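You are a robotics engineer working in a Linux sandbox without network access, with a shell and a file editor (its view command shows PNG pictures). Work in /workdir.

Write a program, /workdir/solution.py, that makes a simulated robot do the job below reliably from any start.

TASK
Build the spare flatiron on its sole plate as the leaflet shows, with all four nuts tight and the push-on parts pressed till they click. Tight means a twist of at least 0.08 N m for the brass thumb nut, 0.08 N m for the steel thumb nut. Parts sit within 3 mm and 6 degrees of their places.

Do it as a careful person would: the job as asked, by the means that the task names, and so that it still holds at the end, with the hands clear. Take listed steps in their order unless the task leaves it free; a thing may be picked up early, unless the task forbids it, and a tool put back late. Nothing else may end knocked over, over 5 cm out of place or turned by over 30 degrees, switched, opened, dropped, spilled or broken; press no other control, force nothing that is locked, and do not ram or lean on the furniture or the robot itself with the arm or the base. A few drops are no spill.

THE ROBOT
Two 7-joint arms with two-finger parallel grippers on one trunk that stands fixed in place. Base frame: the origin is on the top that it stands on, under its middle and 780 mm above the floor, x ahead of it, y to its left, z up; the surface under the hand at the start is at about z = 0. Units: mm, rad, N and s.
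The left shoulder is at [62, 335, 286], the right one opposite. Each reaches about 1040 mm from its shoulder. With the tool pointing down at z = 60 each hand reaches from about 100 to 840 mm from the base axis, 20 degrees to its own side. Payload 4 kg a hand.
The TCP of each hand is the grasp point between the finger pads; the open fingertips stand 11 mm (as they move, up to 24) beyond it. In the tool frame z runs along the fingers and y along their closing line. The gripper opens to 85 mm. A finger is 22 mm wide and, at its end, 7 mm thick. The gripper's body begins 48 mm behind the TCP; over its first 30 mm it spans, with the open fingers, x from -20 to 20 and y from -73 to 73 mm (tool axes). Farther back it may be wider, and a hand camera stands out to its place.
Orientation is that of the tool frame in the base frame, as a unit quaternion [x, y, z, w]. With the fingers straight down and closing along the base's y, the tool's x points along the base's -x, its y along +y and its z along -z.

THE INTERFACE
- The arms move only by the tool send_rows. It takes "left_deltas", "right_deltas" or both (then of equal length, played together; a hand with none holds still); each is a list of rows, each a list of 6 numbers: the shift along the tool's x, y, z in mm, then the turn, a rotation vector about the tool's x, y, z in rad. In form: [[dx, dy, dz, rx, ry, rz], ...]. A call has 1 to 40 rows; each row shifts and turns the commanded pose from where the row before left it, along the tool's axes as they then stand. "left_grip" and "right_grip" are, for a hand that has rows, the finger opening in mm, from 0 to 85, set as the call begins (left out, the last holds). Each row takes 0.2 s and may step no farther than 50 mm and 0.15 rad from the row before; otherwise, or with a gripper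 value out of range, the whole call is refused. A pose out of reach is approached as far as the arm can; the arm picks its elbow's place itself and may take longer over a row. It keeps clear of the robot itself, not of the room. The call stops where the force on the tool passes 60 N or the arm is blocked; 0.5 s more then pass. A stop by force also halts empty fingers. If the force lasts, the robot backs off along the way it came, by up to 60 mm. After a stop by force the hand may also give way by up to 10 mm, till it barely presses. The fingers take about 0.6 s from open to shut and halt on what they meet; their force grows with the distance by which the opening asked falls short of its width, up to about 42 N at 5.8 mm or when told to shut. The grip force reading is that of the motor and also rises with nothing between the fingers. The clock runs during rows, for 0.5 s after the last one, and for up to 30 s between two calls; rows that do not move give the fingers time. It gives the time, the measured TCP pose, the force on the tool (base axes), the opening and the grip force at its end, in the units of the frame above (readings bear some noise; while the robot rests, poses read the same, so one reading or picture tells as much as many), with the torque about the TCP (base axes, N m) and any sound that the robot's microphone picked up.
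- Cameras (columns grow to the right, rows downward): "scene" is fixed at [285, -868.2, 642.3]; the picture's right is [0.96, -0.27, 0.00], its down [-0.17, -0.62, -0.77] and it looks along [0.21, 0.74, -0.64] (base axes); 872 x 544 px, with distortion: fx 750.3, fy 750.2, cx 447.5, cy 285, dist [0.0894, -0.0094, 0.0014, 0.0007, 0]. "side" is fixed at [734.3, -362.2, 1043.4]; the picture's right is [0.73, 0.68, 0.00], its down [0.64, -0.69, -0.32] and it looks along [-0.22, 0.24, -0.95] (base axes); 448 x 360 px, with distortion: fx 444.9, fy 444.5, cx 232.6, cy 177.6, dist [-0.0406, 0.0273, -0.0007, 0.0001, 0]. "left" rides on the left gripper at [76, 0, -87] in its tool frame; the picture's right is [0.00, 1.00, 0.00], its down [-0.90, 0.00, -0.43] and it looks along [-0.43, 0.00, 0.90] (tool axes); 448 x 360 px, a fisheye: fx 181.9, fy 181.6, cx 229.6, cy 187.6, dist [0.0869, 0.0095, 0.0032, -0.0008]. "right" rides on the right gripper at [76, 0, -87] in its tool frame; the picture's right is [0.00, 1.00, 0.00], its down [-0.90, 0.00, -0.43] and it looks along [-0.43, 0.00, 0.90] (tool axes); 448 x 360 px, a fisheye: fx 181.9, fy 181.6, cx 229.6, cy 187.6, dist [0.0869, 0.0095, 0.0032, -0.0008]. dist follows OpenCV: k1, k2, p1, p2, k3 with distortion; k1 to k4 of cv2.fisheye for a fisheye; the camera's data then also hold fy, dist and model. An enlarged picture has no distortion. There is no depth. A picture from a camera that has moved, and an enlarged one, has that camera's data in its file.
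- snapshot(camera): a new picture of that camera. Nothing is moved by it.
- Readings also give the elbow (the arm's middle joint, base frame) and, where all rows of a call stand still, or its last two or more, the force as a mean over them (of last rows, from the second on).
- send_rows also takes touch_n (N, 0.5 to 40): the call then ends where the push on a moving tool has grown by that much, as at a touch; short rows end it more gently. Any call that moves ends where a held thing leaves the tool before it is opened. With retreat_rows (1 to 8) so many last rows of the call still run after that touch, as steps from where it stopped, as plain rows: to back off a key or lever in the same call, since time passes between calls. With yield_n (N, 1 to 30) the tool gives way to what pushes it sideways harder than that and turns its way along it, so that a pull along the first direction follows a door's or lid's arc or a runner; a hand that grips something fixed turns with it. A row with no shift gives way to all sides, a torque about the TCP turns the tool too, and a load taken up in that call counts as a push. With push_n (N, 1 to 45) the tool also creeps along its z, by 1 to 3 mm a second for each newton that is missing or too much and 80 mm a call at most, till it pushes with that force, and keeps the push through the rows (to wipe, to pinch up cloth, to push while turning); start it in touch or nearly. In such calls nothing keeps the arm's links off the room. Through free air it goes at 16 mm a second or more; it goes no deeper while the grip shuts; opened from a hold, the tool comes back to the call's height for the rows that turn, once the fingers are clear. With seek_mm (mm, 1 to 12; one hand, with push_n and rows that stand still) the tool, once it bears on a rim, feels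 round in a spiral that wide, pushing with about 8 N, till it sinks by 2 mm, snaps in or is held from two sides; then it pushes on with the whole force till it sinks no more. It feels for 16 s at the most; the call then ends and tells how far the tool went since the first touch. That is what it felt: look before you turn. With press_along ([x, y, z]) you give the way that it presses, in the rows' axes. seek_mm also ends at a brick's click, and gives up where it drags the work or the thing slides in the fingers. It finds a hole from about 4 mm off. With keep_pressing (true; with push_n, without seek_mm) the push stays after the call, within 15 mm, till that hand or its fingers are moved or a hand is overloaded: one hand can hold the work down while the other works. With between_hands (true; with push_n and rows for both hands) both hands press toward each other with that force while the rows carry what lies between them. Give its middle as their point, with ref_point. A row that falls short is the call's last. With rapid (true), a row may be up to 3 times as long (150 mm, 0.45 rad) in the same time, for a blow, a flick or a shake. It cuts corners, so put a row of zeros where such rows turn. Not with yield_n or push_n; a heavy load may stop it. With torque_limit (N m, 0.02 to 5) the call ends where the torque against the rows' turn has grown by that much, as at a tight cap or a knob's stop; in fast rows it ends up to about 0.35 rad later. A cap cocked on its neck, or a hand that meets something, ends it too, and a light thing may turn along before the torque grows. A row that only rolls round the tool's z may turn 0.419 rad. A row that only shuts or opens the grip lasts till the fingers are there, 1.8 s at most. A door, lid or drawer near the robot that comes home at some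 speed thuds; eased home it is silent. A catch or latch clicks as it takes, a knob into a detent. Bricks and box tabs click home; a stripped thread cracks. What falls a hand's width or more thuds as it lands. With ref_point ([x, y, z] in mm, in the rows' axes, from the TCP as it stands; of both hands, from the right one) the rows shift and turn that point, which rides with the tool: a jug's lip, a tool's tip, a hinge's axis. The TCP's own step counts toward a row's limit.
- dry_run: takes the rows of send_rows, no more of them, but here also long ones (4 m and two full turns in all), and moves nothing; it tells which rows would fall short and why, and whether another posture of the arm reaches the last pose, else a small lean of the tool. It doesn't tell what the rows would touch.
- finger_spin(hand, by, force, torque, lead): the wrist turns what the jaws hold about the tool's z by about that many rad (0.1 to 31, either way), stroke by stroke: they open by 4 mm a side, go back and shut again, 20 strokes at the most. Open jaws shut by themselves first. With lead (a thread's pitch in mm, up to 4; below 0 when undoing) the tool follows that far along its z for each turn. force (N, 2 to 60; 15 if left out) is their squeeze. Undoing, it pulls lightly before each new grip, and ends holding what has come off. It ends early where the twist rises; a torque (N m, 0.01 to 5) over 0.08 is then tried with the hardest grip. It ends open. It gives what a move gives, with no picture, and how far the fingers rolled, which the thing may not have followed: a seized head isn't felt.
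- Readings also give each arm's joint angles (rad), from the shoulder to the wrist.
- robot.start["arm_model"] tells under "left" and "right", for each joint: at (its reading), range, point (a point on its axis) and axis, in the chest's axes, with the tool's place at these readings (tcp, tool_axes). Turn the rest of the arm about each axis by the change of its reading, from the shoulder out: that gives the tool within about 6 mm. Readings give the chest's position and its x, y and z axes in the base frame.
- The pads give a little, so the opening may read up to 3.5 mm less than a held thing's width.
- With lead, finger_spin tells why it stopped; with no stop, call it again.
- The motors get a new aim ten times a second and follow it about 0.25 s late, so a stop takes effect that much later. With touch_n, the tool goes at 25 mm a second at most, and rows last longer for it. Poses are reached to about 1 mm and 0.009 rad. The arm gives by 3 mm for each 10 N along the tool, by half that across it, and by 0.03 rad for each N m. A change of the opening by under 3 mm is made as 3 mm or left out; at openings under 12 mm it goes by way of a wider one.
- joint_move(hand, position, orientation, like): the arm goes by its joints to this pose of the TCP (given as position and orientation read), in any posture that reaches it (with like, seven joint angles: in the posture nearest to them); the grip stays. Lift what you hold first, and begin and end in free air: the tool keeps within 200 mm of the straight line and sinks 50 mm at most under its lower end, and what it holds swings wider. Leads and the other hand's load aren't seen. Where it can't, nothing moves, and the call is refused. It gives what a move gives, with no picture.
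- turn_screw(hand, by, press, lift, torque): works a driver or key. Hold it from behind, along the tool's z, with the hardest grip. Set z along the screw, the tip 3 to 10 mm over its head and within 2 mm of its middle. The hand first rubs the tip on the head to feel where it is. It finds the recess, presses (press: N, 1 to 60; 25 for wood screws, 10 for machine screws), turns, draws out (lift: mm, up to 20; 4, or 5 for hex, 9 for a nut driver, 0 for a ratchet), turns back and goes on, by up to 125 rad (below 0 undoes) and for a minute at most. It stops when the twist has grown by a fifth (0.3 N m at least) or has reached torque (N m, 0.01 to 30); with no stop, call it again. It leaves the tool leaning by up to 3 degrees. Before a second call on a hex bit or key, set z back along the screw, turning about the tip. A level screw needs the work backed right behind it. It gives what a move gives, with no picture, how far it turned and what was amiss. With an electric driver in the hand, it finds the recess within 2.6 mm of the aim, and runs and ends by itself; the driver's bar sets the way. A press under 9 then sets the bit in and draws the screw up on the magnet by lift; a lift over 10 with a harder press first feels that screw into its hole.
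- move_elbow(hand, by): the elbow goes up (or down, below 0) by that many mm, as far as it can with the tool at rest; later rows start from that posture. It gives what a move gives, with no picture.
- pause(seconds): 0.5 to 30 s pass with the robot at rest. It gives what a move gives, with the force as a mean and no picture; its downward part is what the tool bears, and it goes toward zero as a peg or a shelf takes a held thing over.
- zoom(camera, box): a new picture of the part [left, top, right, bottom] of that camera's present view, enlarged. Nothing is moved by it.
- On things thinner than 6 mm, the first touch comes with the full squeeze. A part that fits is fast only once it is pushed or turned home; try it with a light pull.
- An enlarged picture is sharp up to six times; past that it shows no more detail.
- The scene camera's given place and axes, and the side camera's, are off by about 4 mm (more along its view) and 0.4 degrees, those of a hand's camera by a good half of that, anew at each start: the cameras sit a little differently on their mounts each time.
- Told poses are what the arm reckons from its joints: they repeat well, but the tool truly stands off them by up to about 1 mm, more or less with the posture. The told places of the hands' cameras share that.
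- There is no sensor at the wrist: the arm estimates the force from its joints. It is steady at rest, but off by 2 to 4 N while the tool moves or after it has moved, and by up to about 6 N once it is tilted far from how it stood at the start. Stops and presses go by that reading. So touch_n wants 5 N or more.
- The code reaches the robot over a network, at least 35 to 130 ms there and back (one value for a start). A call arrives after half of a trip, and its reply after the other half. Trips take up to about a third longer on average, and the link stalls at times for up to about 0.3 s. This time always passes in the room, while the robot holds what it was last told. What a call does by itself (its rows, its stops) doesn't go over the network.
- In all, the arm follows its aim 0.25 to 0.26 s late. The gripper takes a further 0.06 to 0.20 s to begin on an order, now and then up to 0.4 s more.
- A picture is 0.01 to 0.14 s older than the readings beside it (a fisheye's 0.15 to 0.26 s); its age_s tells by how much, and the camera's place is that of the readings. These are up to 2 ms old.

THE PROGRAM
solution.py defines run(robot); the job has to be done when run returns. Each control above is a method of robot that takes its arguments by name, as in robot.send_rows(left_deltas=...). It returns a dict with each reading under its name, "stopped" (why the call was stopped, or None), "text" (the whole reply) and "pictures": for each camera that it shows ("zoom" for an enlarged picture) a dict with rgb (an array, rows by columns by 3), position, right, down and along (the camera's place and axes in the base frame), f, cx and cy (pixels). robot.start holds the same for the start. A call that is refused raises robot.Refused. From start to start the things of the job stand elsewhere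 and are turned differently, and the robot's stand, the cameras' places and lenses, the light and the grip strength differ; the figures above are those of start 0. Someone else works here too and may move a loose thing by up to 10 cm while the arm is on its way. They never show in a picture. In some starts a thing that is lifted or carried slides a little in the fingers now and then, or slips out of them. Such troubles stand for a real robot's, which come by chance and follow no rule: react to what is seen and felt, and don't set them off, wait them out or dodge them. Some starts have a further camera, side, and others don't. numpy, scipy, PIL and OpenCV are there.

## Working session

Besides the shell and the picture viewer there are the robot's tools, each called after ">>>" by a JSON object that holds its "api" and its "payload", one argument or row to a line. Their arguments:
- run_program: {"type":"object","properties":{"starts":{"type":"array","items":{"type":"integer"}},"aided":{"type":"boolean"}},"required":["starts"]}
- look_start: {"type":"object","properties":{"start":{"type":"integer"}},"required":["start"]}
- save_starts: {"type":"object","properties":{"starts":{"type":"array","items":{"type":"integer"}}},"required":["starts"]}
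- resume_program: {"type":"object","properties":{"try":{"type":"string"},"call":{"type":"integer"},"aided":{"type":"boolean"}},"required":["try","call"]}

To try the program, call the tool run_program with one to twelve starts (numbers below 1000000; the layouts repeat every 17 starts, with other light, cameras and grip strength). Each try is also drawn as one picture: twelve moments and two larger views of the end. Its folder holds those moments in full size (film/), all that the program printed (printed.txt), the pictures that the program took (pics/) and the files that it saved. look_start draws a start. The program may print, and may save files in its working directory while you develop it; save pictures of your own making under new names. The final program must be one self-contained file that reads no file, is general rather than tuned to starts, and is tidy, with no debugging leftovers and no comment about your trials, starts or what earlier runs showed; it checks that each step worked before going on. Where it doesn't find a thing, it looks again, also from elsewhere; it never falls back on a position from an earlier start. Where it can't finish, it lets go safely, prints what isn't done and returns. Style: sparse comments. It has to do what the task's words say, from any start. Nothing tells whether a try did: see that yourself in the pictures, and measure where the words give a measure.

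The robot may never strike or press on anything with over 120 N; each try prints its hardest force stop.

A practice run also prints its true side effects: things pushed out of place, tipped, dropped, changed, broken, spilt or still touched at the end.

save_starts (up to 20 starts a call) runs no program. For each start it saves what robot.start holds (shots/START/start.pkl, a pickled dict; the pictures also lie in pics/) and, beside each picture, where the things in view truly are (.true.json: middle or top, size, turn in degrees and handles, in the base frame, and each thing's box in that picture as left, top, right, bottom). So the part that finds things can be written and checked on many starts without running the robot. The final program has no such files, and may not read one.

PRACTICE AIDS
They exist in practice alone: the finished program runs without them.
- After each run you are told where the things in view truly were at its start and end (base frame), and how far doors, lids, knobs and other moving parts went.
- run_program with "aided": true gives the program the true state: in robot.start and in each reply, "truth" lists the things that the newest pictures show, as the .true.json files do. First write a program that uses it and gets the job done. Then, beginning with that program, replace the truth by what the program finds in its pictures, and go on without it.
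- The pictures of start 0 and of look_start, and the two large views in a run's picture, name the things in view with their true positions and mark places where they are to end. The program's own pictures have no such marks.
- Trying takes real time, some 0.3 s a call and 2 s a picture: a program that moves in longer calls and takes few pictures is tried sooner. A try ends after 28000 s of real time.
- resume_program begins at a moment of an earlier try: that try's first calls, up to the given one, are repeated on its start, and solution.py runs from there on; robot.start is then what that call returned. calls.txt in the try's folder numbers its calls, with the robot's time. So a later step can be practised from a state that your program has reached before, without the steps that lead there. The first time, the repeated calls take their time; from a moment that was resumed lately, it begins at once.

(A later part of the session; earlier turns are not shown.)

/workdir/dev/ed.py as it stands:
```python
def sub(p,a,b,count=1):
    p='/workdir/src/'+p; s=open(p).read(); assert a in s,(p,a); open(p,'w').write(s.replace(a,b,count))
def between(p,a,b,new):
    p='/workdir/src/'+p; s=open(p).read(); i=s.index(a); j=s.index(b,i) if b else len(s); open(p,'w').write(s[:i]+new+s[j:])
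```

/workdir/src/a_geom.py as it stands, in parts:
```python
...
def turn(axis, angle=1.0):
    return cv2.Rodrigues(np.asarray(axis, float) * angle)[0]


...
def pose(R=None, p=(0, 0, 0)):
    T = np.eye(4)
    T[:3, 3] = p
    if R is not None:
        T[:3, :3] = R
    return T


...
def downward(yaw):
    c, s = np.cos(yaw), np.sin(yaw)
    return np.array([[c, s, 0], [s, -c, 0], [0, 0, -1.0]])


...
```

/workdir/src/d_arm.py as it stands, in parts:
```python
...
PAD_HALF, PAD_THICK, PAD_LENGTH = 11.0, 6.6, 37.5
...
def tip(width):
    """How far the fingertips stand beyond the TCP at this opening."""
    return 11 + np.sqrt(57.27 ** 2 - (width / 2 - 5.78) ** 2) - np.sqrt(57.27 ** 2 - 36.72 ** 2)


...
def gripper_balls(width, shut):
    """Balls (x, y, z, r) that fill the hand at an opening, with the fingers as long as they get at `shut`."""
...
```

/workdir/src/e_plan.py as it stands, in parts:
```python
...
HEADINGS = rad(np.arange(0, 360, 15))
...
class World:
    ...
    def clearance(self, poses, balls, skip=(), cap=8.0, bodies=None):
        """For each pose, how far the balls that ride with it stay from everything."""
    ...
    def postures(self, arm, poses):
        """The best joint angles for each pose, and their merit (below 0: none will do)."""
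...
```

```bash
cd /workdir && export OMP_NUM_THREADS=1 OPENBLAS_NUM_THREADS=1; python3 - <<'E'
exec(open('dev/ed.py').read())
between('h_job.py','''        top = corners[corners[:, 2] > corners[:, 2].max() - 0.5]''','''        merit, arm, (start, _, end)''','''        top, options = corners[corners[:, 2] > corners[:, 2].max() - 0.5].mean(0), []
        for k, flip, lean in product(np.argsort(-room)[:7], (0, np.pi), (0, 0.25, -0.25, 0.5, -0.5)):
            R = turn(ways[k], lean) @ downward(HEADINGS[k] + flip)
            edge = R @ [0, -PAD_THICK * np.sign(R[2, 1].round(3)), tip(0)]
            stroke = np.array([pose(R, top - edge + d * ways[k]) for d in (-6, 9, 24)])
            if world.clearance(stroke, gripper_balls(0, 0), [body]).min() > 1.5:
                eases = [(world.postures(arm, stroke)[1].min(), arm) for arm in self.rig.arms]
                options += [(room[k] + 2 * ease - 2 * abs(lean), arm, stroke) for ease, arm in eases if ease > 0]
''')
E
grep -n "def drag" -A32 src/h_job.py; P=1 python3 dev/sim.py 9; cat /tmp/f1.txt | cut -c1-260
```

```text
199:    def drag(self, body):
200-        """Draws a part that cannot be grasped toward free room, with the shut fingertips on its top."""
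201-        world, ways = self.world, np.c_[np.cos(HEADINGS), np.sin(HEADINGS), 0 * HEADINGS]
202-        places, corners = body.middle + 15 * ways, carry(body.pose, body.shape.corners)
203-        walls = [b for b in world.bodies if b is not body] + [world.board] * int(world.floor(body.middle) < world.floors[1])
204-        room = np.min([b.shape.distance(carry(inv(b.pose), places)) for b in walls], 0)
205-        room -= 99 * (carry(inv(world.board.pose), places)[:, 1] < -BOARD_HALF[1] - 18)
206-        top, options = corners[corners[:, 2] > corners[:, 2].max() - 0.5].mean(0), []
207-        for k, flip, lean in product(np.argsort(-room)[:7], (0, np.pi), (0, 0.25, -0.25, 0.5, -0.5)):
208-            R = turn(ways[k], lean) @ downward(HEADINGS[k] + flip)
209-            edge = R @ [0, -PAD_THICK * np.sign(R[2, 1].round(3)), tip(0)]
210-            stroke = np.array([pose(R, top - edge + d * ways[k]) for d in (-6, 9, 24)])
211-            if world.clearance(stroke, gripper_balls(0, 0), [body]).min() > 1.5:
212-                eases = [(world.postures(arm, stroke)[1].min(), arm) for arm in self.rig.arms]
213-                options += [(room[k] + 2 * ease - 2 * abs(lean), arm, stroke) for ease, arm in eases if ease > 0]
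214-        merit, arm, (start, _, end) = max(options, key=lambda o: o[0], default=(-1, None, [None] * 3))
215-        if merit < 0:
216-            raise Trouble('there is no way to grasp it')
217-        self.take_over(arm)
218-        self.travel(arm, lifted(start, 40), grip=0, still=3)
219-        self.go(arm, lifted(start, 8), step=10, still=2)
220-        arm.move(lifted(start, -3), step=1.5, touch_n=5)
221-        end = lifted(end, arm.pose[2, 3] - start[2, 3] - 0.7)
222-        say('drag', (arm.pose - start)[:3, 3], (end - start)[:3, 3], arm.reading('contact_force'))  #dev
223-        arm.move(end, step=2.5, still=2, loaded=True)
224-        self.go(arm, lifted(end, 30), step=8)
225-        body.pose, body.sure, body.handled = moved(body.pose, (end - start)[:3, 3] * [0.5, 0.5, 0]), False, True
226-
227-    def realign(self):
228-        """Looks whether the iron still stands where it did; if not, all is looked over anew."""
229-        top = [self.sole, *(b for b in self.built.values() if b.kind in (ELEMENT, PLATE, COVER, DECK))][-1]
230-        views, fits = self.stereo(top.middle, 140, 230), []
231-        for k, T in enumerate((top.pose, slid(top, views))):
drag [0.   0.   0.21] [-21.21 -21.21  -0.49] [0. 0. 0.]
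The iron is built.
9 on 18 sim 1731s cpu 49s mem 150 {'dry': 299, 'rows': 682, 'joint': 55, 'zoom': 252} hits 0 picks {'spindle': 2, 'handle': 3} turns [9.3, 8.7, 9.0, 8.3]
     spind:l12/12/m4.9 spind*:r12/12/m5.0 handl:r20/39/m7.3 handl:r26/39/m4.8 sleev*:r16/12/m4.6
  [0 block 869s] FAULT drop terminal block
  [0 block 869s] TROUBLE block the part left the fingers
  [0 cap 1838s] FAULT drop lamp cap
  [0 cap 1838s] TROUBLE cap the part left the fingers
The iron is built.
0:1:1 on 18 sim 1932s cpu 56s mem 155 {'dry': 345, 'rows': 751, 'joint': 71, 'zoom': 273} hits 0 picks {'left brass nut': 2, 'spindle': 2, 'block': 3, 'handle': 2, 'sleeve': 2, 'cap': 2} turns [9.5, 9.0, 8.3, 8.3]
  [1 element 107s] FAULT drop heating element
  [1 element 107s] TROUBLE element the part left the fingers
  [1 cover 978s] FAULT drop cover
  [1 cover 978s] TROUBLE cover the part left the fingers
  [1 knob 1630s] FAULT drop knob
  [1 knob 1630s] TROUBLE knob the part left the fingers
  [1 knob 1665s] TROUBLE knob there is no way to grasp it
  [1 knob 1702s] TROUBLE knob there is no way to grasp it
  [1 knob 1755s] FAULT moved knob
  [1 knob 1933s] TROUBLE knob there is no way to grasp it
  [1 knob 1970s] TROUBLE knob there is no way to grasp it
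  [1 knob 2142s] FAULT moved knob
  [1 knob 2189s] TROUBLE knob there is no way to grasp it
  [1 knob 2231s] TROUBLE knob there is no way to grasp it
  [1 knob 2436s] FAULT moved knob
  [1 knob 2472s] TROUBLE knob there is no way to grasp it
  [1 knob 2518s] TROUBLE knob there is no way to grasp it
  [1 knob 2742s] TROUBLE knob there is no way to grasp it
  [1 knob 2970s] TROUBLE knob there is no way to grasp it
  [1 knob 3072s] HIT right hand w84 vs surroundings -28.8 at [112. -59. 200.] tool [ 0.5 -0.  -0.9] ['leap', 'glide', 'go']
  [1 knob 3170s] FAULT moved knob
  [1 knob 3219s] TROUBLE knob there is no way to grasp it
  [1 knob 3261s] TROUBLE knob there is no way to grasp it
  [1 knob 3488s] TROUBLE knob there is no way to grasp it
  [1 knob 3488s] Traceback (most recent call last):
  File "/workdir/src/z_run.py", line 10, in run
    builder.build(name)
    ~~~~~~~~~~~~~^^^^^^
  File "/workdir/src/h_job.py", line 465, in build
    say('plan', direct, grasp.arm.side, 'w', grasp.hold.width, 'tool', grasp.pose[:3, 2], 'tips', grasp.tips[:, 2].min(), 'merit', grasp.merit, 'lean', np.degrees(angle(grasp.goal[:3, 2], Z)), 'goal', (grasp.goal @ grasp.inner)[:3, [0, 2]].T.ravel())  #dev
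    ^^^^^^^^^^^^^^^^^^^^^^^^^^^^^^^^^^^^^^^^^^^^^^^^^^^^^^^^^
Hopeless: there is no way to grasp it

Not done: knob, handle, bulb, sleeve, cap (there is no way to grasp it).
1:1:1 on 13 sim 3504s cpu 130s mem 569 {'dry': 847, 'rows': 1212, 'joint': 263, 'zoom': 568} hits 2 picks {'element': 2, 'thermostat': 2, 'cover': 2} turns [8.5, 9.0, 8.3, 8.7]
  [2 right brass nut 408s] FAULT drop brass nut
  [2 right brass nut 408s] TROUBLE right brass nut the part left the fingers
  [2 right brass nut 445s] TROUBLE right brass nut there is no way to grasp it
  [2 right brass nut 486s] TROUBLE right brass nut there is no way to grasp it
  [2 right brass nut 680s] TROUBLE right brass nut there is no way to grasp it
  [2 right brass nut 688s] FAULT moved brass nut
  [2 right brass nut 714s] TROUBLE right brass nut there is no way to grasp it
  [2 right brass nut 752s] TROUBLE right brass nut there is no way to grasp it
  [2 right brass nut 969s] TROUBLE right brass nut there is no way to grasp it
  [2 right brass nut 1201s] TROUBLE right brass nut there is no way to grasp it
  [2 right brass nut 1350s] FAULT moved brass nut
  [2 right brass nut 1415s] FAULT moved brass nut
  [2 right brass nut 1442s] TROUBLE right brass nut there is no way to grasp it
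  [2 right brass nut 1484s] TROUBLE right brass nut there is no way to grasp it
  [2 right brass nut 1726s] TROUBLE right brass nut there is no way to grasp it
  [2 right brass nut 1955s] TROUBLE right brass nut there is no way to grasp it
  [2 right brass nut 2188s] FAULT moved brass nut
  [2 right brass nut 2406s] TROUBLE right brass nut there is no way to grasp it
  [2 right brass nut 2452s] TROUBLE right brass nut there is no way to grasp it
  [2 right brass nut 2452s] Traceback (most recent call last):
  File "/workdir/src/z_run.py", line 10, in run
    builder.build(name)
    ~~~~~~~~~~~~~^^^^^^
  File "/workdir/src/h_job.py", line 465, in build
    say('plan', direct, grasp.arm.side, 'w', grasp.hold.width, 'tool', grasp.pose[:3, 2], 'tips', grasp.tips[:, 2].min(), 'merit', grasp.merit, 'lean', np.degrees(angle(grasp.goal[:3, 2], Z)), 'goal', (grasp.goal @ grasp.inner)[:3, [0, 2]].T.ravel())  #dev
    ^^^^^^^^^^^^^^^^^^^^^^^^^^^^^^^^^^^^^^^^^^^^^^^^^^^^^^^^^
Hopeless: there is no way to grasp it

Not done: right brass nut, spacer, thermostat, spindle, block, fuse, cover, deck, front steel nut, rear steel nut, knob, handle, bulb, sleeve, cap (there is no way to grasp it).
2:1:1 on 3 sim 2458s cpu 120s mem 570 {'dry': 683, 'rows': 797, 'joint': 243, 'zoom': 429} hits 0 picks {} turns [8.8]
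  [3 element 108s] FAULT drop heating element
  [3 element 108s] TROUBLE element the part left the fingers
  [3 cover 887s] FAULT drop cover
  [3 cover 887s] TROUBLE cover the part left the fingers
  [3 front steel nut 1113s] FAULT moved steel nut
The iron is built.
3:1:1 on 18 sim 1795s cpu 55s mem 570 {'dry': 324, 'rows': 706, 'joint': 65, 'zoom': 266} hits 0 picks {'element': 2, 'cover': 2, 'front steel nut': 2, 'handle': 3} turns [8.3, 8.8, 8.6, 8.6]
  [4 element 108s] FAULT drop heating element
  [4 element 108s] TROUBLE element the part left the fingers
  [4 plate 335s] FAULT drop pressure plate
  [4 plate 335s] TROUBLE plate the part left the fingers
  [4 front steel nut 1180s] FAULT drop steel nut
  [4 front steel nut 1180s] TROUBLE front steel nut the part left the fingers
  [4 front steel nut 1323s] FAULT moved steel nut
  [4 front steel nut 1335s] FAULT moved steel nut
The iron is built.
4:1:1 on 18 sim 1921s cpu 52s mem 570 {'dry': 360, 'rows': 742, 'joint': 72, 'zoom': 295} hits 0 picks {'element': 2, 'plate': 2, 'front steel nut': 2, 'handle': 2} turns [8.6, 8.5, 9.0, 9.8]
  [5 element 108s] FAULT drop heating element
  [5 element 108s] TROUBLE element the part left the fingers
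  [5 spacer 866s] FAULT drop spacer
  [5 spacer 866s] TROUBLE spacer the part left the fingers
  [5 spacer 901s] TROUBLE spacer the part is not where it was
  [5 spacer 938s] TROUBLE spacer the part is not where it was
  [5 spacer 1194s] TROUBLE spacer the part is not where it was
  [5 spacer 1348s] FAULT moved spacer
  [5 spacer 1427s] TROUBLE spacer the part is not where it was
  [5 spacer 1460s] TROUBLE spacer the part is not where it was
  [5 spacer 1702s] TROUBLE spacer the part is not where it was
  [5 spacer 1751s] FAULT moved spacer
  [5 spacer 1935s] TROUBLE spacer the part is not where it was
  [5 spacer 1943s] FAULT moved spacer
  [5 spacer 1975s] TROUBLE spacer the part is not where it was
  [5 spacer 2018s] TROUBLE spacer the part is not where it was
  [5 spacer 2196s] FAULT moved spacer
  [5 spacer 2205s] FAULT moved spacer
  [5 spacer 2254s] TROUBLE spacer the part is not where it was
  [5 spacer 2306s] TROUBLE spacer the part is not where it was
  [5 spacer 2496s] FAULT moved spacer
  [5 spacer 2551s] TROUBLE spacer the part is not where it was
  [5 spacer 2591s] TROUBLE spacer the part is not where it was
  [5 spacer 2591s] Traceback (most recent call last):
  File "/workdir/src/z_run.py", line 10, in run
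    builder.build(name)
    ~~~~~~~~~~~~~^^^^^^
  File "/workdir/src/h_job.py", line 465, in build
    say('plan', direct, grasp.arm.side, 'w', grasp.hold.width, 'tool', grasp.pose[:3, 2], 'tips', grasp.tips[:, 2].min(), 'merit', grasp.merit, 'lean', np.degrees(angle(grasp.goal[:3, 2], Z)), 'goal', (grasp.goal @ grasp.inner)[:3, [0, 2]].T.ravel())  #dev
    ^^^^^^^^^^^^^^^^^^^^^^^^^^^^^^^^^^^^^^^^^^^^^^^^^^^^^^^^^
Hopeless: the part is not where it was

Not done: spacer, thermostat, spindle, block, fuse, cover, deck, front steel nut, rear steel nut, knob, handle, bulb, sleeve, cap (the part is not where it was).
5:1:1 on 4 sim 2595s cpu 74s mem 570 {'dry': 684, 'rows': 874, 'joint': 224, 'zoom': 448} hits 0 picks {'element': 2, 'left brass nut': 2} turns [8.6, 8.3]
  [6 element 108s] FAULT drop heating element
  [6 element 108s] TROUBLE element the part left the fingers
  [6 fuse 937s] FAULT drop fuse
  [6 fuse 937s] TROUBLE fuse the part left the fingers
  [6 front steel nut 1159s] FAULT drop steel nut
  [6 front steel nut 1159s] TROUBLE front steel nut the part left the fingers
  [6 front steel nut 1204s] FAULT moved steel nut
  [6 front steel nut 1206s] TROUBLE front steel nut the part is not where it was
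  [6 front steel nut 1298s] FAULT moved steel nut
  [6 front steel nut 1371s] FAULT moved steel nut
  [6 cap 1969s] FAULT moved lamp cap
  [6 cap 1971s] TROUBLE cap the part is not where it was
The iron is built.
6:1:1 on 18 sim 2074s cpu 68s mem 570 {'dry': 389, 'rows': 810, 'joint': 78, 'zoom': 314} hits 0 picks {'element': 2, 'right brass nut': 2, 'thermostat': 2, 'spindle': 2, 'fuse': 3, 'front steel nut': 2, 'handle': 3} turns [8.9, 8.3, 9.1, 8.9]
```

```bash
cd /workdir; cat src/b_parts.py; grep -n "def rests" -B2 -A50 src/f_find.py src/c_view.py src/a_geom.py | head -120
```

```text
# The iron's frame: origin on top of the sole at its thick post, x toward the tip.
SOLE_LINE = mirrored([(-95.3, 39.6), (-91.6, 43.3), (-30, 43.5), (-15, 43.0), (0, 41.7), (15, 39.25), (30, 35.6),
                      (45, 31.0), (60, 25.35), (75, 18.35), (90, 9.9), (103.4, 1.5)])
PLATE_LINE = mirrored([(-66, 24), (-62, 28), (-30, 28), (-15, 27.7), (0, 26.45), (15, 24.1), (30, 20.75),
                       (45, 16.4), (67, 8.1)])
DECK_LINE = mirrored([(-91.7, 24.8), (-87.6, 28.9), (-30, 28.95), (-15, 28.75), (0, 27.8), (15, 26.05), (30, 23.5),
                      (45, 20.2), (60, 16.1), (75.8, 10.85)])
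SKIRT_LINE = mirrored([(-95, 39), (-91, 43), (-30, 43), (-15, 42.6), (0, 41.3), (15, 38.8), (35, 33.8), (55, 27),
                       (78, 16.5), (102, 1.5)])
PLATE_HOLES = [(56, 0, 3.2), (-56, 0, 3.2), (18, 0, 3.2), (0, 0, 4.2), (-30, 19, 3.7), (-30, -19, 3.7)]
STUDS = [(56, 0, 2.3, 59.6), (-56, 0, 2.3, 59.6), (-30, 19, 2.45, 21.5), (-30, -19, 2.45, 21.5), (0, 0, 2.95, 25),
         (18, 0, 2.0, 26), (-78.5, 13, 1.9, 10), (-78.5, -13, 1.9, 10)]
BOARD_HALF, SOLE_PLACE = np.array([370, 160]), shift(0, 35, 7)
SOLE_THICKNESS, BOARD_THICKNESS, THREAD = 7, 9, 0.8


def with_pin(shape, x, y, r, z0, z1, colour):
    return shape.lathe([(r, z0), (r, z1 - 0.55 * r), (0.62 * r, z1)], colour, shift(x, y, 0), n=16)


def with_holes(shape, z, holes, underneath=()):
    for x, y, r in holes:
        shape.mark(circle(r, 24), z, x, y)
    for x, y, r in underneath:
        shape.mark(circle(r, 24), 0, x, y, -1)
    return shape


def drum(r, h, colour, top=0.0, bottom=0.0, bevel=0.35):
    shape = Shape(0.7).lathe([(r - bevel, 0), (r, bevel), (r, h - bevel), (r - bevel, h)], colour, lines=(1, 2))
    if top:
        shape.mark(circle(top, 24), h)
    if bottom:
        shape.mark(circle(bottom, 24), 0, side=-1)
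    return shape


def make_nut(r, h, colour):
    shape = Shape(0.7).lathe([(r - 0.6, 0), (r + 0.1, 0.7), (r + 0.1, h - 0.7), (r - 0.6, h)], colour, lines=(0, 3))
    return shape.mark(circle(2.82, 24), h).mark(circle(3.85, 24), 0, side=-1)


def make_sole():
    shape = Shape(1.2).prism(SOLE_LINE, -SOLE_THICKNESS, 0, 'metal')
    for x, y, r, h in STUDS:
        with_pin(shape, x, y, r, 0, h, 'metal')
    return shape


def make_fittings():
    """The jig, the rests and the pegs, in the board's frame."""
    blocks = [(6, 29.4, 5, -102.3, 35, 0)]
    blocks += [(27, 6.1, 5, -57.15, 35 + side * 50.4, 0) for side in (1, -1)]
    blocks += [(18, 6.3, 5, 69.45, 35 + side * 28.56, -side * rad(24)) for side in (1, -1)]
    blocks += [(5, 15, 7, x + d, y, 0) for x, y in ((-257.5, 110), (-257.5, 25), (253, 0)) for d in (39.5, -39.5)]
    shape = Shape(2)
    for hx, hy, height, x, y, yaw in blocks:
        shape.prism(oblong(hx, hy, 0.5, 1), 0, height, 'brown', pose(turn(Z, yaw), (x, y, 0)))
    for x, r, height in ((-319, 1.7, 6), (115.5, 2.5, 9)):
        shape.lathe([(r, 0), (r, height)], 'wood', shift(x, -110, 0), n=8)
    return shape


def make_cover():
    top = DECK_LINE * [0.996, 0.985]
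    shape = Shape(1.2).loft([ring(SKIRT_LINE, 0), ring(SKIRT_LINE, 3), ring(top, 34)])
    return with_holes(shape.prism(top, 34, 40, 'metal'), 40, [(56, 0, 3.8), (-56, 0, 3.8), (0, 0, 7.8)])


def make_thermostat():
    shape = Shape(0.7).prism(oblong(19, 9, 2) + [8, 0], 0, 8, 'blue').lathe([(6, 8), (6, 11)], 'brass')
    for side in (1, -1):
        shape.prism(oblong(8.2, 1.75, 0.05, 1) + [17.8, side * 5.77], 8, 8.5, 'brass')
    return with_holes(with_pin(shape, 0, 0, 2.2, 11, 18, 'brass'), 8, [(18, 0, 2.65)], [(0, 0, 3.6), (18, 0, 2.65)])


def make_block():
    shape = with_pin(Shape(0.7).prism(oblong(7.9, 21, 1.8), 0, 12.4, 'brown'), 0, 0, 1.9, 12.4, 19, 'brass')
    holes = [(0, 13, 2.63), (0, -13, 2.63)]
    return with_holes(shape, 12.4, holes, holes)


def make_bulb():
    dome = [(5.95 * np.cos(a), 11.2 + 5.6 * np.sin(a)) for a in np.linspace(0, 1.4, 5)]
    shape = Shape(0.7).lathe([(5.3, 0), (5.85, 0.6), (5.85, 7)])
    shape.edges[:, 13] *= 0.25  # The base mirrors what it lies on, so its outline counts less.
    return shape.lathe([(5.95, 7)] + dome, 'white').mark(circle(2.3, 24), 0, side=-1)


def make_sleeve():
    shape = Shape(0.7).lathe([(7.2, 0), (8, 0.8), (8, 14)], 'grey').lathe([(7.35, 14), (5.6, 37.7)], 'grey')
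    shape.edges = shape.edges[np.abs(shape.edges[:, 2] - 14) > 0.01]
    return shape.mark(circle(4.3, 24), 0, side=-1).mark(circle(4.3, 24), 37.7)


def make_handle():
    a = np.linspace(0, np.pi / 2, 4)
    section = [*zip(1 - np.sin(a), 50.3 - 6.3 * np.cos(a)), *zip(1 - np.cos(a), 57.6 + 6.3 * np.sin(a))]
    shape = Shape(1.2).loft([ring(oblong(73.7 - 6.3 * i, 12.1 - 6.3 * i, 6.5 - 6.3 * i), z) for i, z in section], 'red')
    for x in (56, -56):
        shape.lathe([(13.2, 0), (13.2, 13), (10.9, 29), (9.9, 34)], 'red', shift(x, 0, 0))
        shape.lathe([(9.9, 24), (10.9, 29), (11.7, 46), (9.7, 50)], 'red', shift(x, 0, 0))
        shape.mark(circle(9, 24), 0, x, side=-1)
    shape.lathe([(9, 61), (9, 64.8)], 'black', shift(-58, 0, 0)).lathe([(10.45, 61), (10.45, 65)], 'red', shift(54, 0, 0))
    shape.lathe([(6.1, 63.5), (6.1, 68)], 'brass', shift(54, 0, 0))
    return with_pin(with_pin(shape, -58, 0, 2.85, 63, 75.8, 'black'), 54, 0, 1.95, 66, 74, 'brass')


class Hold:
    """A way to pinch a part: the closing line (None: any across its axis) and the patch that the pads meet."""

    def __init__(self, line, width, low, high):
        self.line, self.width = line, width
        spans = [np.linspace(a, b, max(1, int(round(b - a)) + 1)) for a, b in zip(low, high)]
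        self.patch = np.stack(np.meshgrid(*spans), -1).reshape(-1, 3)
        self.middle = self.patch.mean(0)


def round_holds(r, z0, z1, length, end=0.0):
    """Round the middle, and from end to end; end is the radius of the smaller end, if one is."""
    end = end or 0.6 * r
    return [Hold(None, 2 * r, (0, 0, z0), (0, 0, z1)), Hold(Z, length, (-end, -end, length / 2), (end, end, length / 2))]


class Kind:
    """fit: 'loose', 'push' or 'screw'. turns: how many ways round it goes on (0: any).

    socket: the radius of the rim that tells the underside, where both ends have the same outline.
    """

    def __init__(self, name, shape, holds, fit='loose', turns=0, socket=0.0):
        self.name, self.shape, self.holds = name, shape, holds
        self.fit, self.turns, self.socket = fit, turns, socket
        low, high = shape.bounds
        self.middle, self.size = (low + high) / 2, high - low
        self.radius = np.linalg.norm(shape.corners - self.middle, axis=1).max()
        self.large = bool(self.radius > 40)
        points = np.vstack([shape.corners, shape.skin[:, :3]])
        self.balls = np.c_[points, np.zeros(len(points))][well_spread(points, 120 if self.large else 40)]


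SOLE = Kind('sole plate', make_sole(), [], turns=1)
BOARD = Kind('board', Shape(4).prism(oblong(*BOARD_HALF, 0.1, 1), -BOARD_THICKNESS, 0, 'wood'), [], turns=2)
JIG = Kind('fittings', make_fittings(), [], turns=1)
ELEMENT = Kind('heating element', with_holes(Shape(1.2).prism(PLATE_LINE, 0, 4, 'beige'), 4, PLATE_HOLES),
               [Hold(Y, 56, (-33, 0, 0), (-13, 0, 4))], turns=1)
PLATE = Kind('pressure plate', with_holes(Shape(1.2).prism(PLATE_LINE, 0, 7, 'black'), 7, PLATE_HOLES),
             [Hold(Y, 56, (-33, 0, 0), (-13, 0, 7))], turns=1)
BRASS = Kind('brass nut', make_nut(8, 10, 'brass'), round_holds(8, 0.5, 9.5, 10), 'screw', socket=3.85)
STEEL = Kind('steel nut', make_nut(8.5, 12, 'metal'), round_holds(8.5, 0.5, 11.5, 12), 'screw', socket=3.85)
SPACER = Kind('spacer', drum(7.1, 8, 'white', 3.55, 3.55), round_holds(7, 0.5, 7.5, 8))
THERMOSTAT = Kind('thermostat', make_thermostat(),
                  [Hold(Y, 18, (-3, 0, 0), (17, 0, 8)), Hold(X, 38, (8, -7, 0), (8, 7, 8))], turns=1)
SPINDLE = Kind('spindle', with_pin(drum(6, 23, 'yellow'), 0, 0, 2.8, 23, 30, 'metal'),
               round_holds(6, 0.5, 22.5, 30, 2), 'push')
BLOCK = Kind('terminal block', make_block(),
             [Hold(Y, 42, (-6, 0, 0), (6, 0, 12)), Hold(X, 16, (0, -10, 0), (0, 10, 12))], turns=2)
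FUSE = Kind('fuse', drum(6, 13.6, 'green', bottom=2.6).lathe([(4.4, 12), (4.4, 14)]),
            round_holds(6, 0.5, 13.5, 14), 'push', socket=2.6)
COVER = Kind('cover', make_cover(), [Hold(Y, 58, (-33, 0, 34), (-13, 0, 40))], turns=1)
DECK = Kind('deck', with_holes(Shape(1.2).prism(DECK_LINE, 0, 9, 'red'), 9, [(56, 0, 3.45), (-56, 0, 3.45), (0, 0, 7.1)]),
            [Hold(Y, 58, (-33, 0, 0), (-13, 0, 9))], turns=1)
KNOB = Kind('knob', drum(17.9, 12, 'black'), round_holds(18, 0.5, 11.5, 12), 'push', socket=3.6)
HANDLE = Kind('handle', make_handle(),
              [Hold(Y, 24, (-10, 0, 49), (10, 0, 59)), Hold(Z, 20, (-10, -7, 54), (10, 7, 54)),
               Hold(X, 26.4, (56, 0, 0), (56, 0, 14)), Hold(X, 26.4, (-56, 0, 0), (-56, 0, 14))], 'push', turns=1)
BULB = Kind('bulb', make_bulb(), round_holds(6, 0.5, 11, 16.7, 2), 'push')
SLEEVE = Kind('cord sleeve', make_sleeve(), round_holds(8, 0.5, 14, 37.7, 4), 'push')
CAP = Kind('lamp cap', drum(9.45, 24.2, 'orange', bottom=7.6), round_holds(9.5, 0.5, 23.5, 24), 'push', socket=7.6)


class Step:
    """A part, the earlier step whose part takes it (None: the sole), and its seat and pin tops in that one's frame."""

    def __init__(self, kind, host, seat, pins):
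        self.kind, self.host, self.seat, self.pins = kind, host, shift(*seat), np.array(pins, float)
        self.rise = self.pins[:, 2].max() - seat[2]


LONG_STUDS = [(56, 0, 59.6), (-56, 0, 59.6)]
LEAFLET = {
    'element': Step(ELEMENT, None, (0, 0, 0), LONG_STUDS),
    'plate': Step(PLATE, None, (0, 0, 4), LONG_STUDS),
    'left brass nut': Step(BRASS, None, (-30, 19, 11), [(-30, 19, 21.5)]),
    'right brass nut': Step(BRASS, None, (-30, -19, 11), [(-30, -19, 21.5)]),
    'spacer': Step(SPACER, None, (0, 0, 11), [(0, 0, 25)]),
    'thermostat': Step(THERMOSTAT, None, (0, 0, 19), [(0, 0, 25), (18, 0, 26)]),
    'spindle': Step(SPINDLE, 'thermostat', (0, 0, 11), [(0, 0, 18)]),
    'block': Step(BLOCK, None, (-78.5, 0, 0), [(-78.5, 13, 10), (-78.5, -13, 10)]),
    'fuse': Step(FUSE, 'block', (0, 0, 12.4), [(0, 0, 19)]),
    'cover': Step(COVER, None, (0, 0, 0), LONG_STUDS),
    'deck': Step(DECK, None, (0, 0, 40), LONG_STUDS),
    'front steel nut': Step(STEEL, None, (56, 0, 49), [(56, 0, 59.6)]),
    'rear steel nut': Step(STEEL, None, (-56, 0, 49), [(-56, 0, 59.6)]),
    'knob': Step(KNOB, 'spindle', (0, 0, 23), [(0, 0, 30)]),
    'handle': Step(HANDLE, 'deck', (0, 0, 9), [(56, 0, 21), (-56, 0, 21)]),
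    'bulb': Step(BULB, 'handle', (54, 0, 68), [(54, 0, 74)]),
    'sleeve': Step(SLEEVE, 'handle', (-58, 0, 64.8), [(-58, 0, 75.8)]),
    'cap': Step(CAP, 'bulb', (0, 0, -3), [(0, 0, 16.8)]),
}


class Body:
    """A thing in the room. score and evidence tell how well pictures bore it out, sure that it needs no closer look."""

    def __init__(self, kind, T):
        self.kind, self.shape, self.pose = kind, kind.shape, T
        self.score, self.evidence, self.sure, self.handled = 0.0, 0.0, False, False

    @property
    def middle(self):
        return carry(self.pose, self.kind.middle)

    @property
    def tilt(self):
        return angle(self.pose[:3, 2], Z)
src/f_find.py-48-
src/f_find.py-49-@lru_cache(None)
src/f_find.py:50:def rests(kind):
src/f_find.py-51-    """The turns in which a part lies steadily on something level."""
src/f_find.py-52-    if kind.large and kind is not HANDLE:
src/f_find.py-53-        return [np.eye(3)]
src/f_find.py-54-    corners = kind.shape.corners - kind.shape.skin[:, :3].mean(0)
src/f_find.py-55-    downs = np.unique(ConvexHull(corners).equations[:, :3].round(3), axis=0)
src/f_find.py-56-    if kind.turns == 0:
src/f_find.py-57-        downs = np.c_[np.hypot(*downs[:, :2].T), 0 * downs[:, 0], downs[:, 2]]
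src/f_find.py-58-    found = []
src/f_find.py-59-    for down in sorted(unit(downs), key=lambda d: (corners @ d).max()):
src/f_find.py-60-        R = swing(down, -Z)
src/f_find.py-61-        ways = (0, np.pi) if kind.turns == 0 else HEADINGS[::3]
src/f_find.py-62-        nearby = unit([(t * np.cos(a), t * np.sin(a), -1) for a in ways for t in (0.15, 0.3)]) @ R
src/f_find.py-63-        if (corners @ nearby.T).max(0).min() > (corners @ down).max() and all(angle(R[2], F[2]) > 0.4 for F in found):
src/f_find.py-64-            found.append(R)
src/f_find.py-65-    return found
src/f_find.py-66-
src/f_find.py-67-
src/f_find.py-68-def at_rest(kind, R):
src/f_find.py-69-    """The nearest way for the part to rest on something level."""
src/f_find.py-70-    ups = [F[2] for F in rests(kind)]
src/f_find.py-71-    if kind.turns == 0:
src/f_find.py-72-        ups = [turn(Z, heading(R[2])) @ [np.hypot(*up[:2]), 0, up[2]] for up in ups]
src/f_find.py-73-    return swing(R @ max(ups, key=lambda up: up @ R[2]), Z) @ R
src/f_find.py-74-
src/f_find.py-75-
src/f_find.py-76-def resting(kind, R, place):
src/f_find.py-77-    """The pose with this turn that has the part's middle over the place and its underside on it."""
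src/f_find.py-78-    return pose(R, np.r_[place[:2] - (R @ kind.middle)[:2], place[2] - (kind.shape.corners @ R[2]).min()])
src/f_find.py-79-
src/f_find.py-80-
src/f_find.py-81-def flipped(kind, T):
src/f_find.py-82-    return T @ pose(turn(X, np.pi), (0, 0, kind.size[2]))
src/f_find.py-83-
src/f_find.py-84-
src/f_find.py-85-class Stencil:
src/f_find.py-86-    """The level edges and the skin of a resting part as seen from above, round a point well inside its colour."""
src/f_find.py-87-
src/f_find.py-88-    def __init__(self, kind, R, leaning):
src/f_find.py-89-        self.R, self.leaning = R, leaning
src/f_find.py-90-        shape, eye = kind.shape, kind.middle + 1e4 * R[2]
src/f_find.py-91-        k = shape.contour(eye)
src/f_find.py-92-        edges = shape.edges[k[np.abs(shape.edges[k, 3:6] @ R[2]) < 0.5]]
src/f_find.py-93-        points = edges[:, :3] @ R.T
src/f_find.py-94-        chosen = well_spread(points[:, :2], 36)
src/f_find.py-95-        k = skin_in_sight(shape, eye)
src/f_find.py-96-        self.colour = max(set(shape.colours[k]), key=list(shape.colours[k]).count)
src/f_find.py-97-        skin = shape.skin[k[shape.colours[k] == self.colour], :3] @ R.T
src/f_find.py-98-        inner = np.linalg.norm(skin[:, None, :2] - points[:, :2], axis=-1).min(1)
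src/f_find.py-99-        anchor = skin[np.argmax(np.minimum(inner, 8) - 0.05 * np.linalg.norm(skin - skin.mean(0), axis=1))]
src/f_find.py-100-        self.origin = np.r_[anchor[:2], (shape.corners @ R[2]).min()]
```

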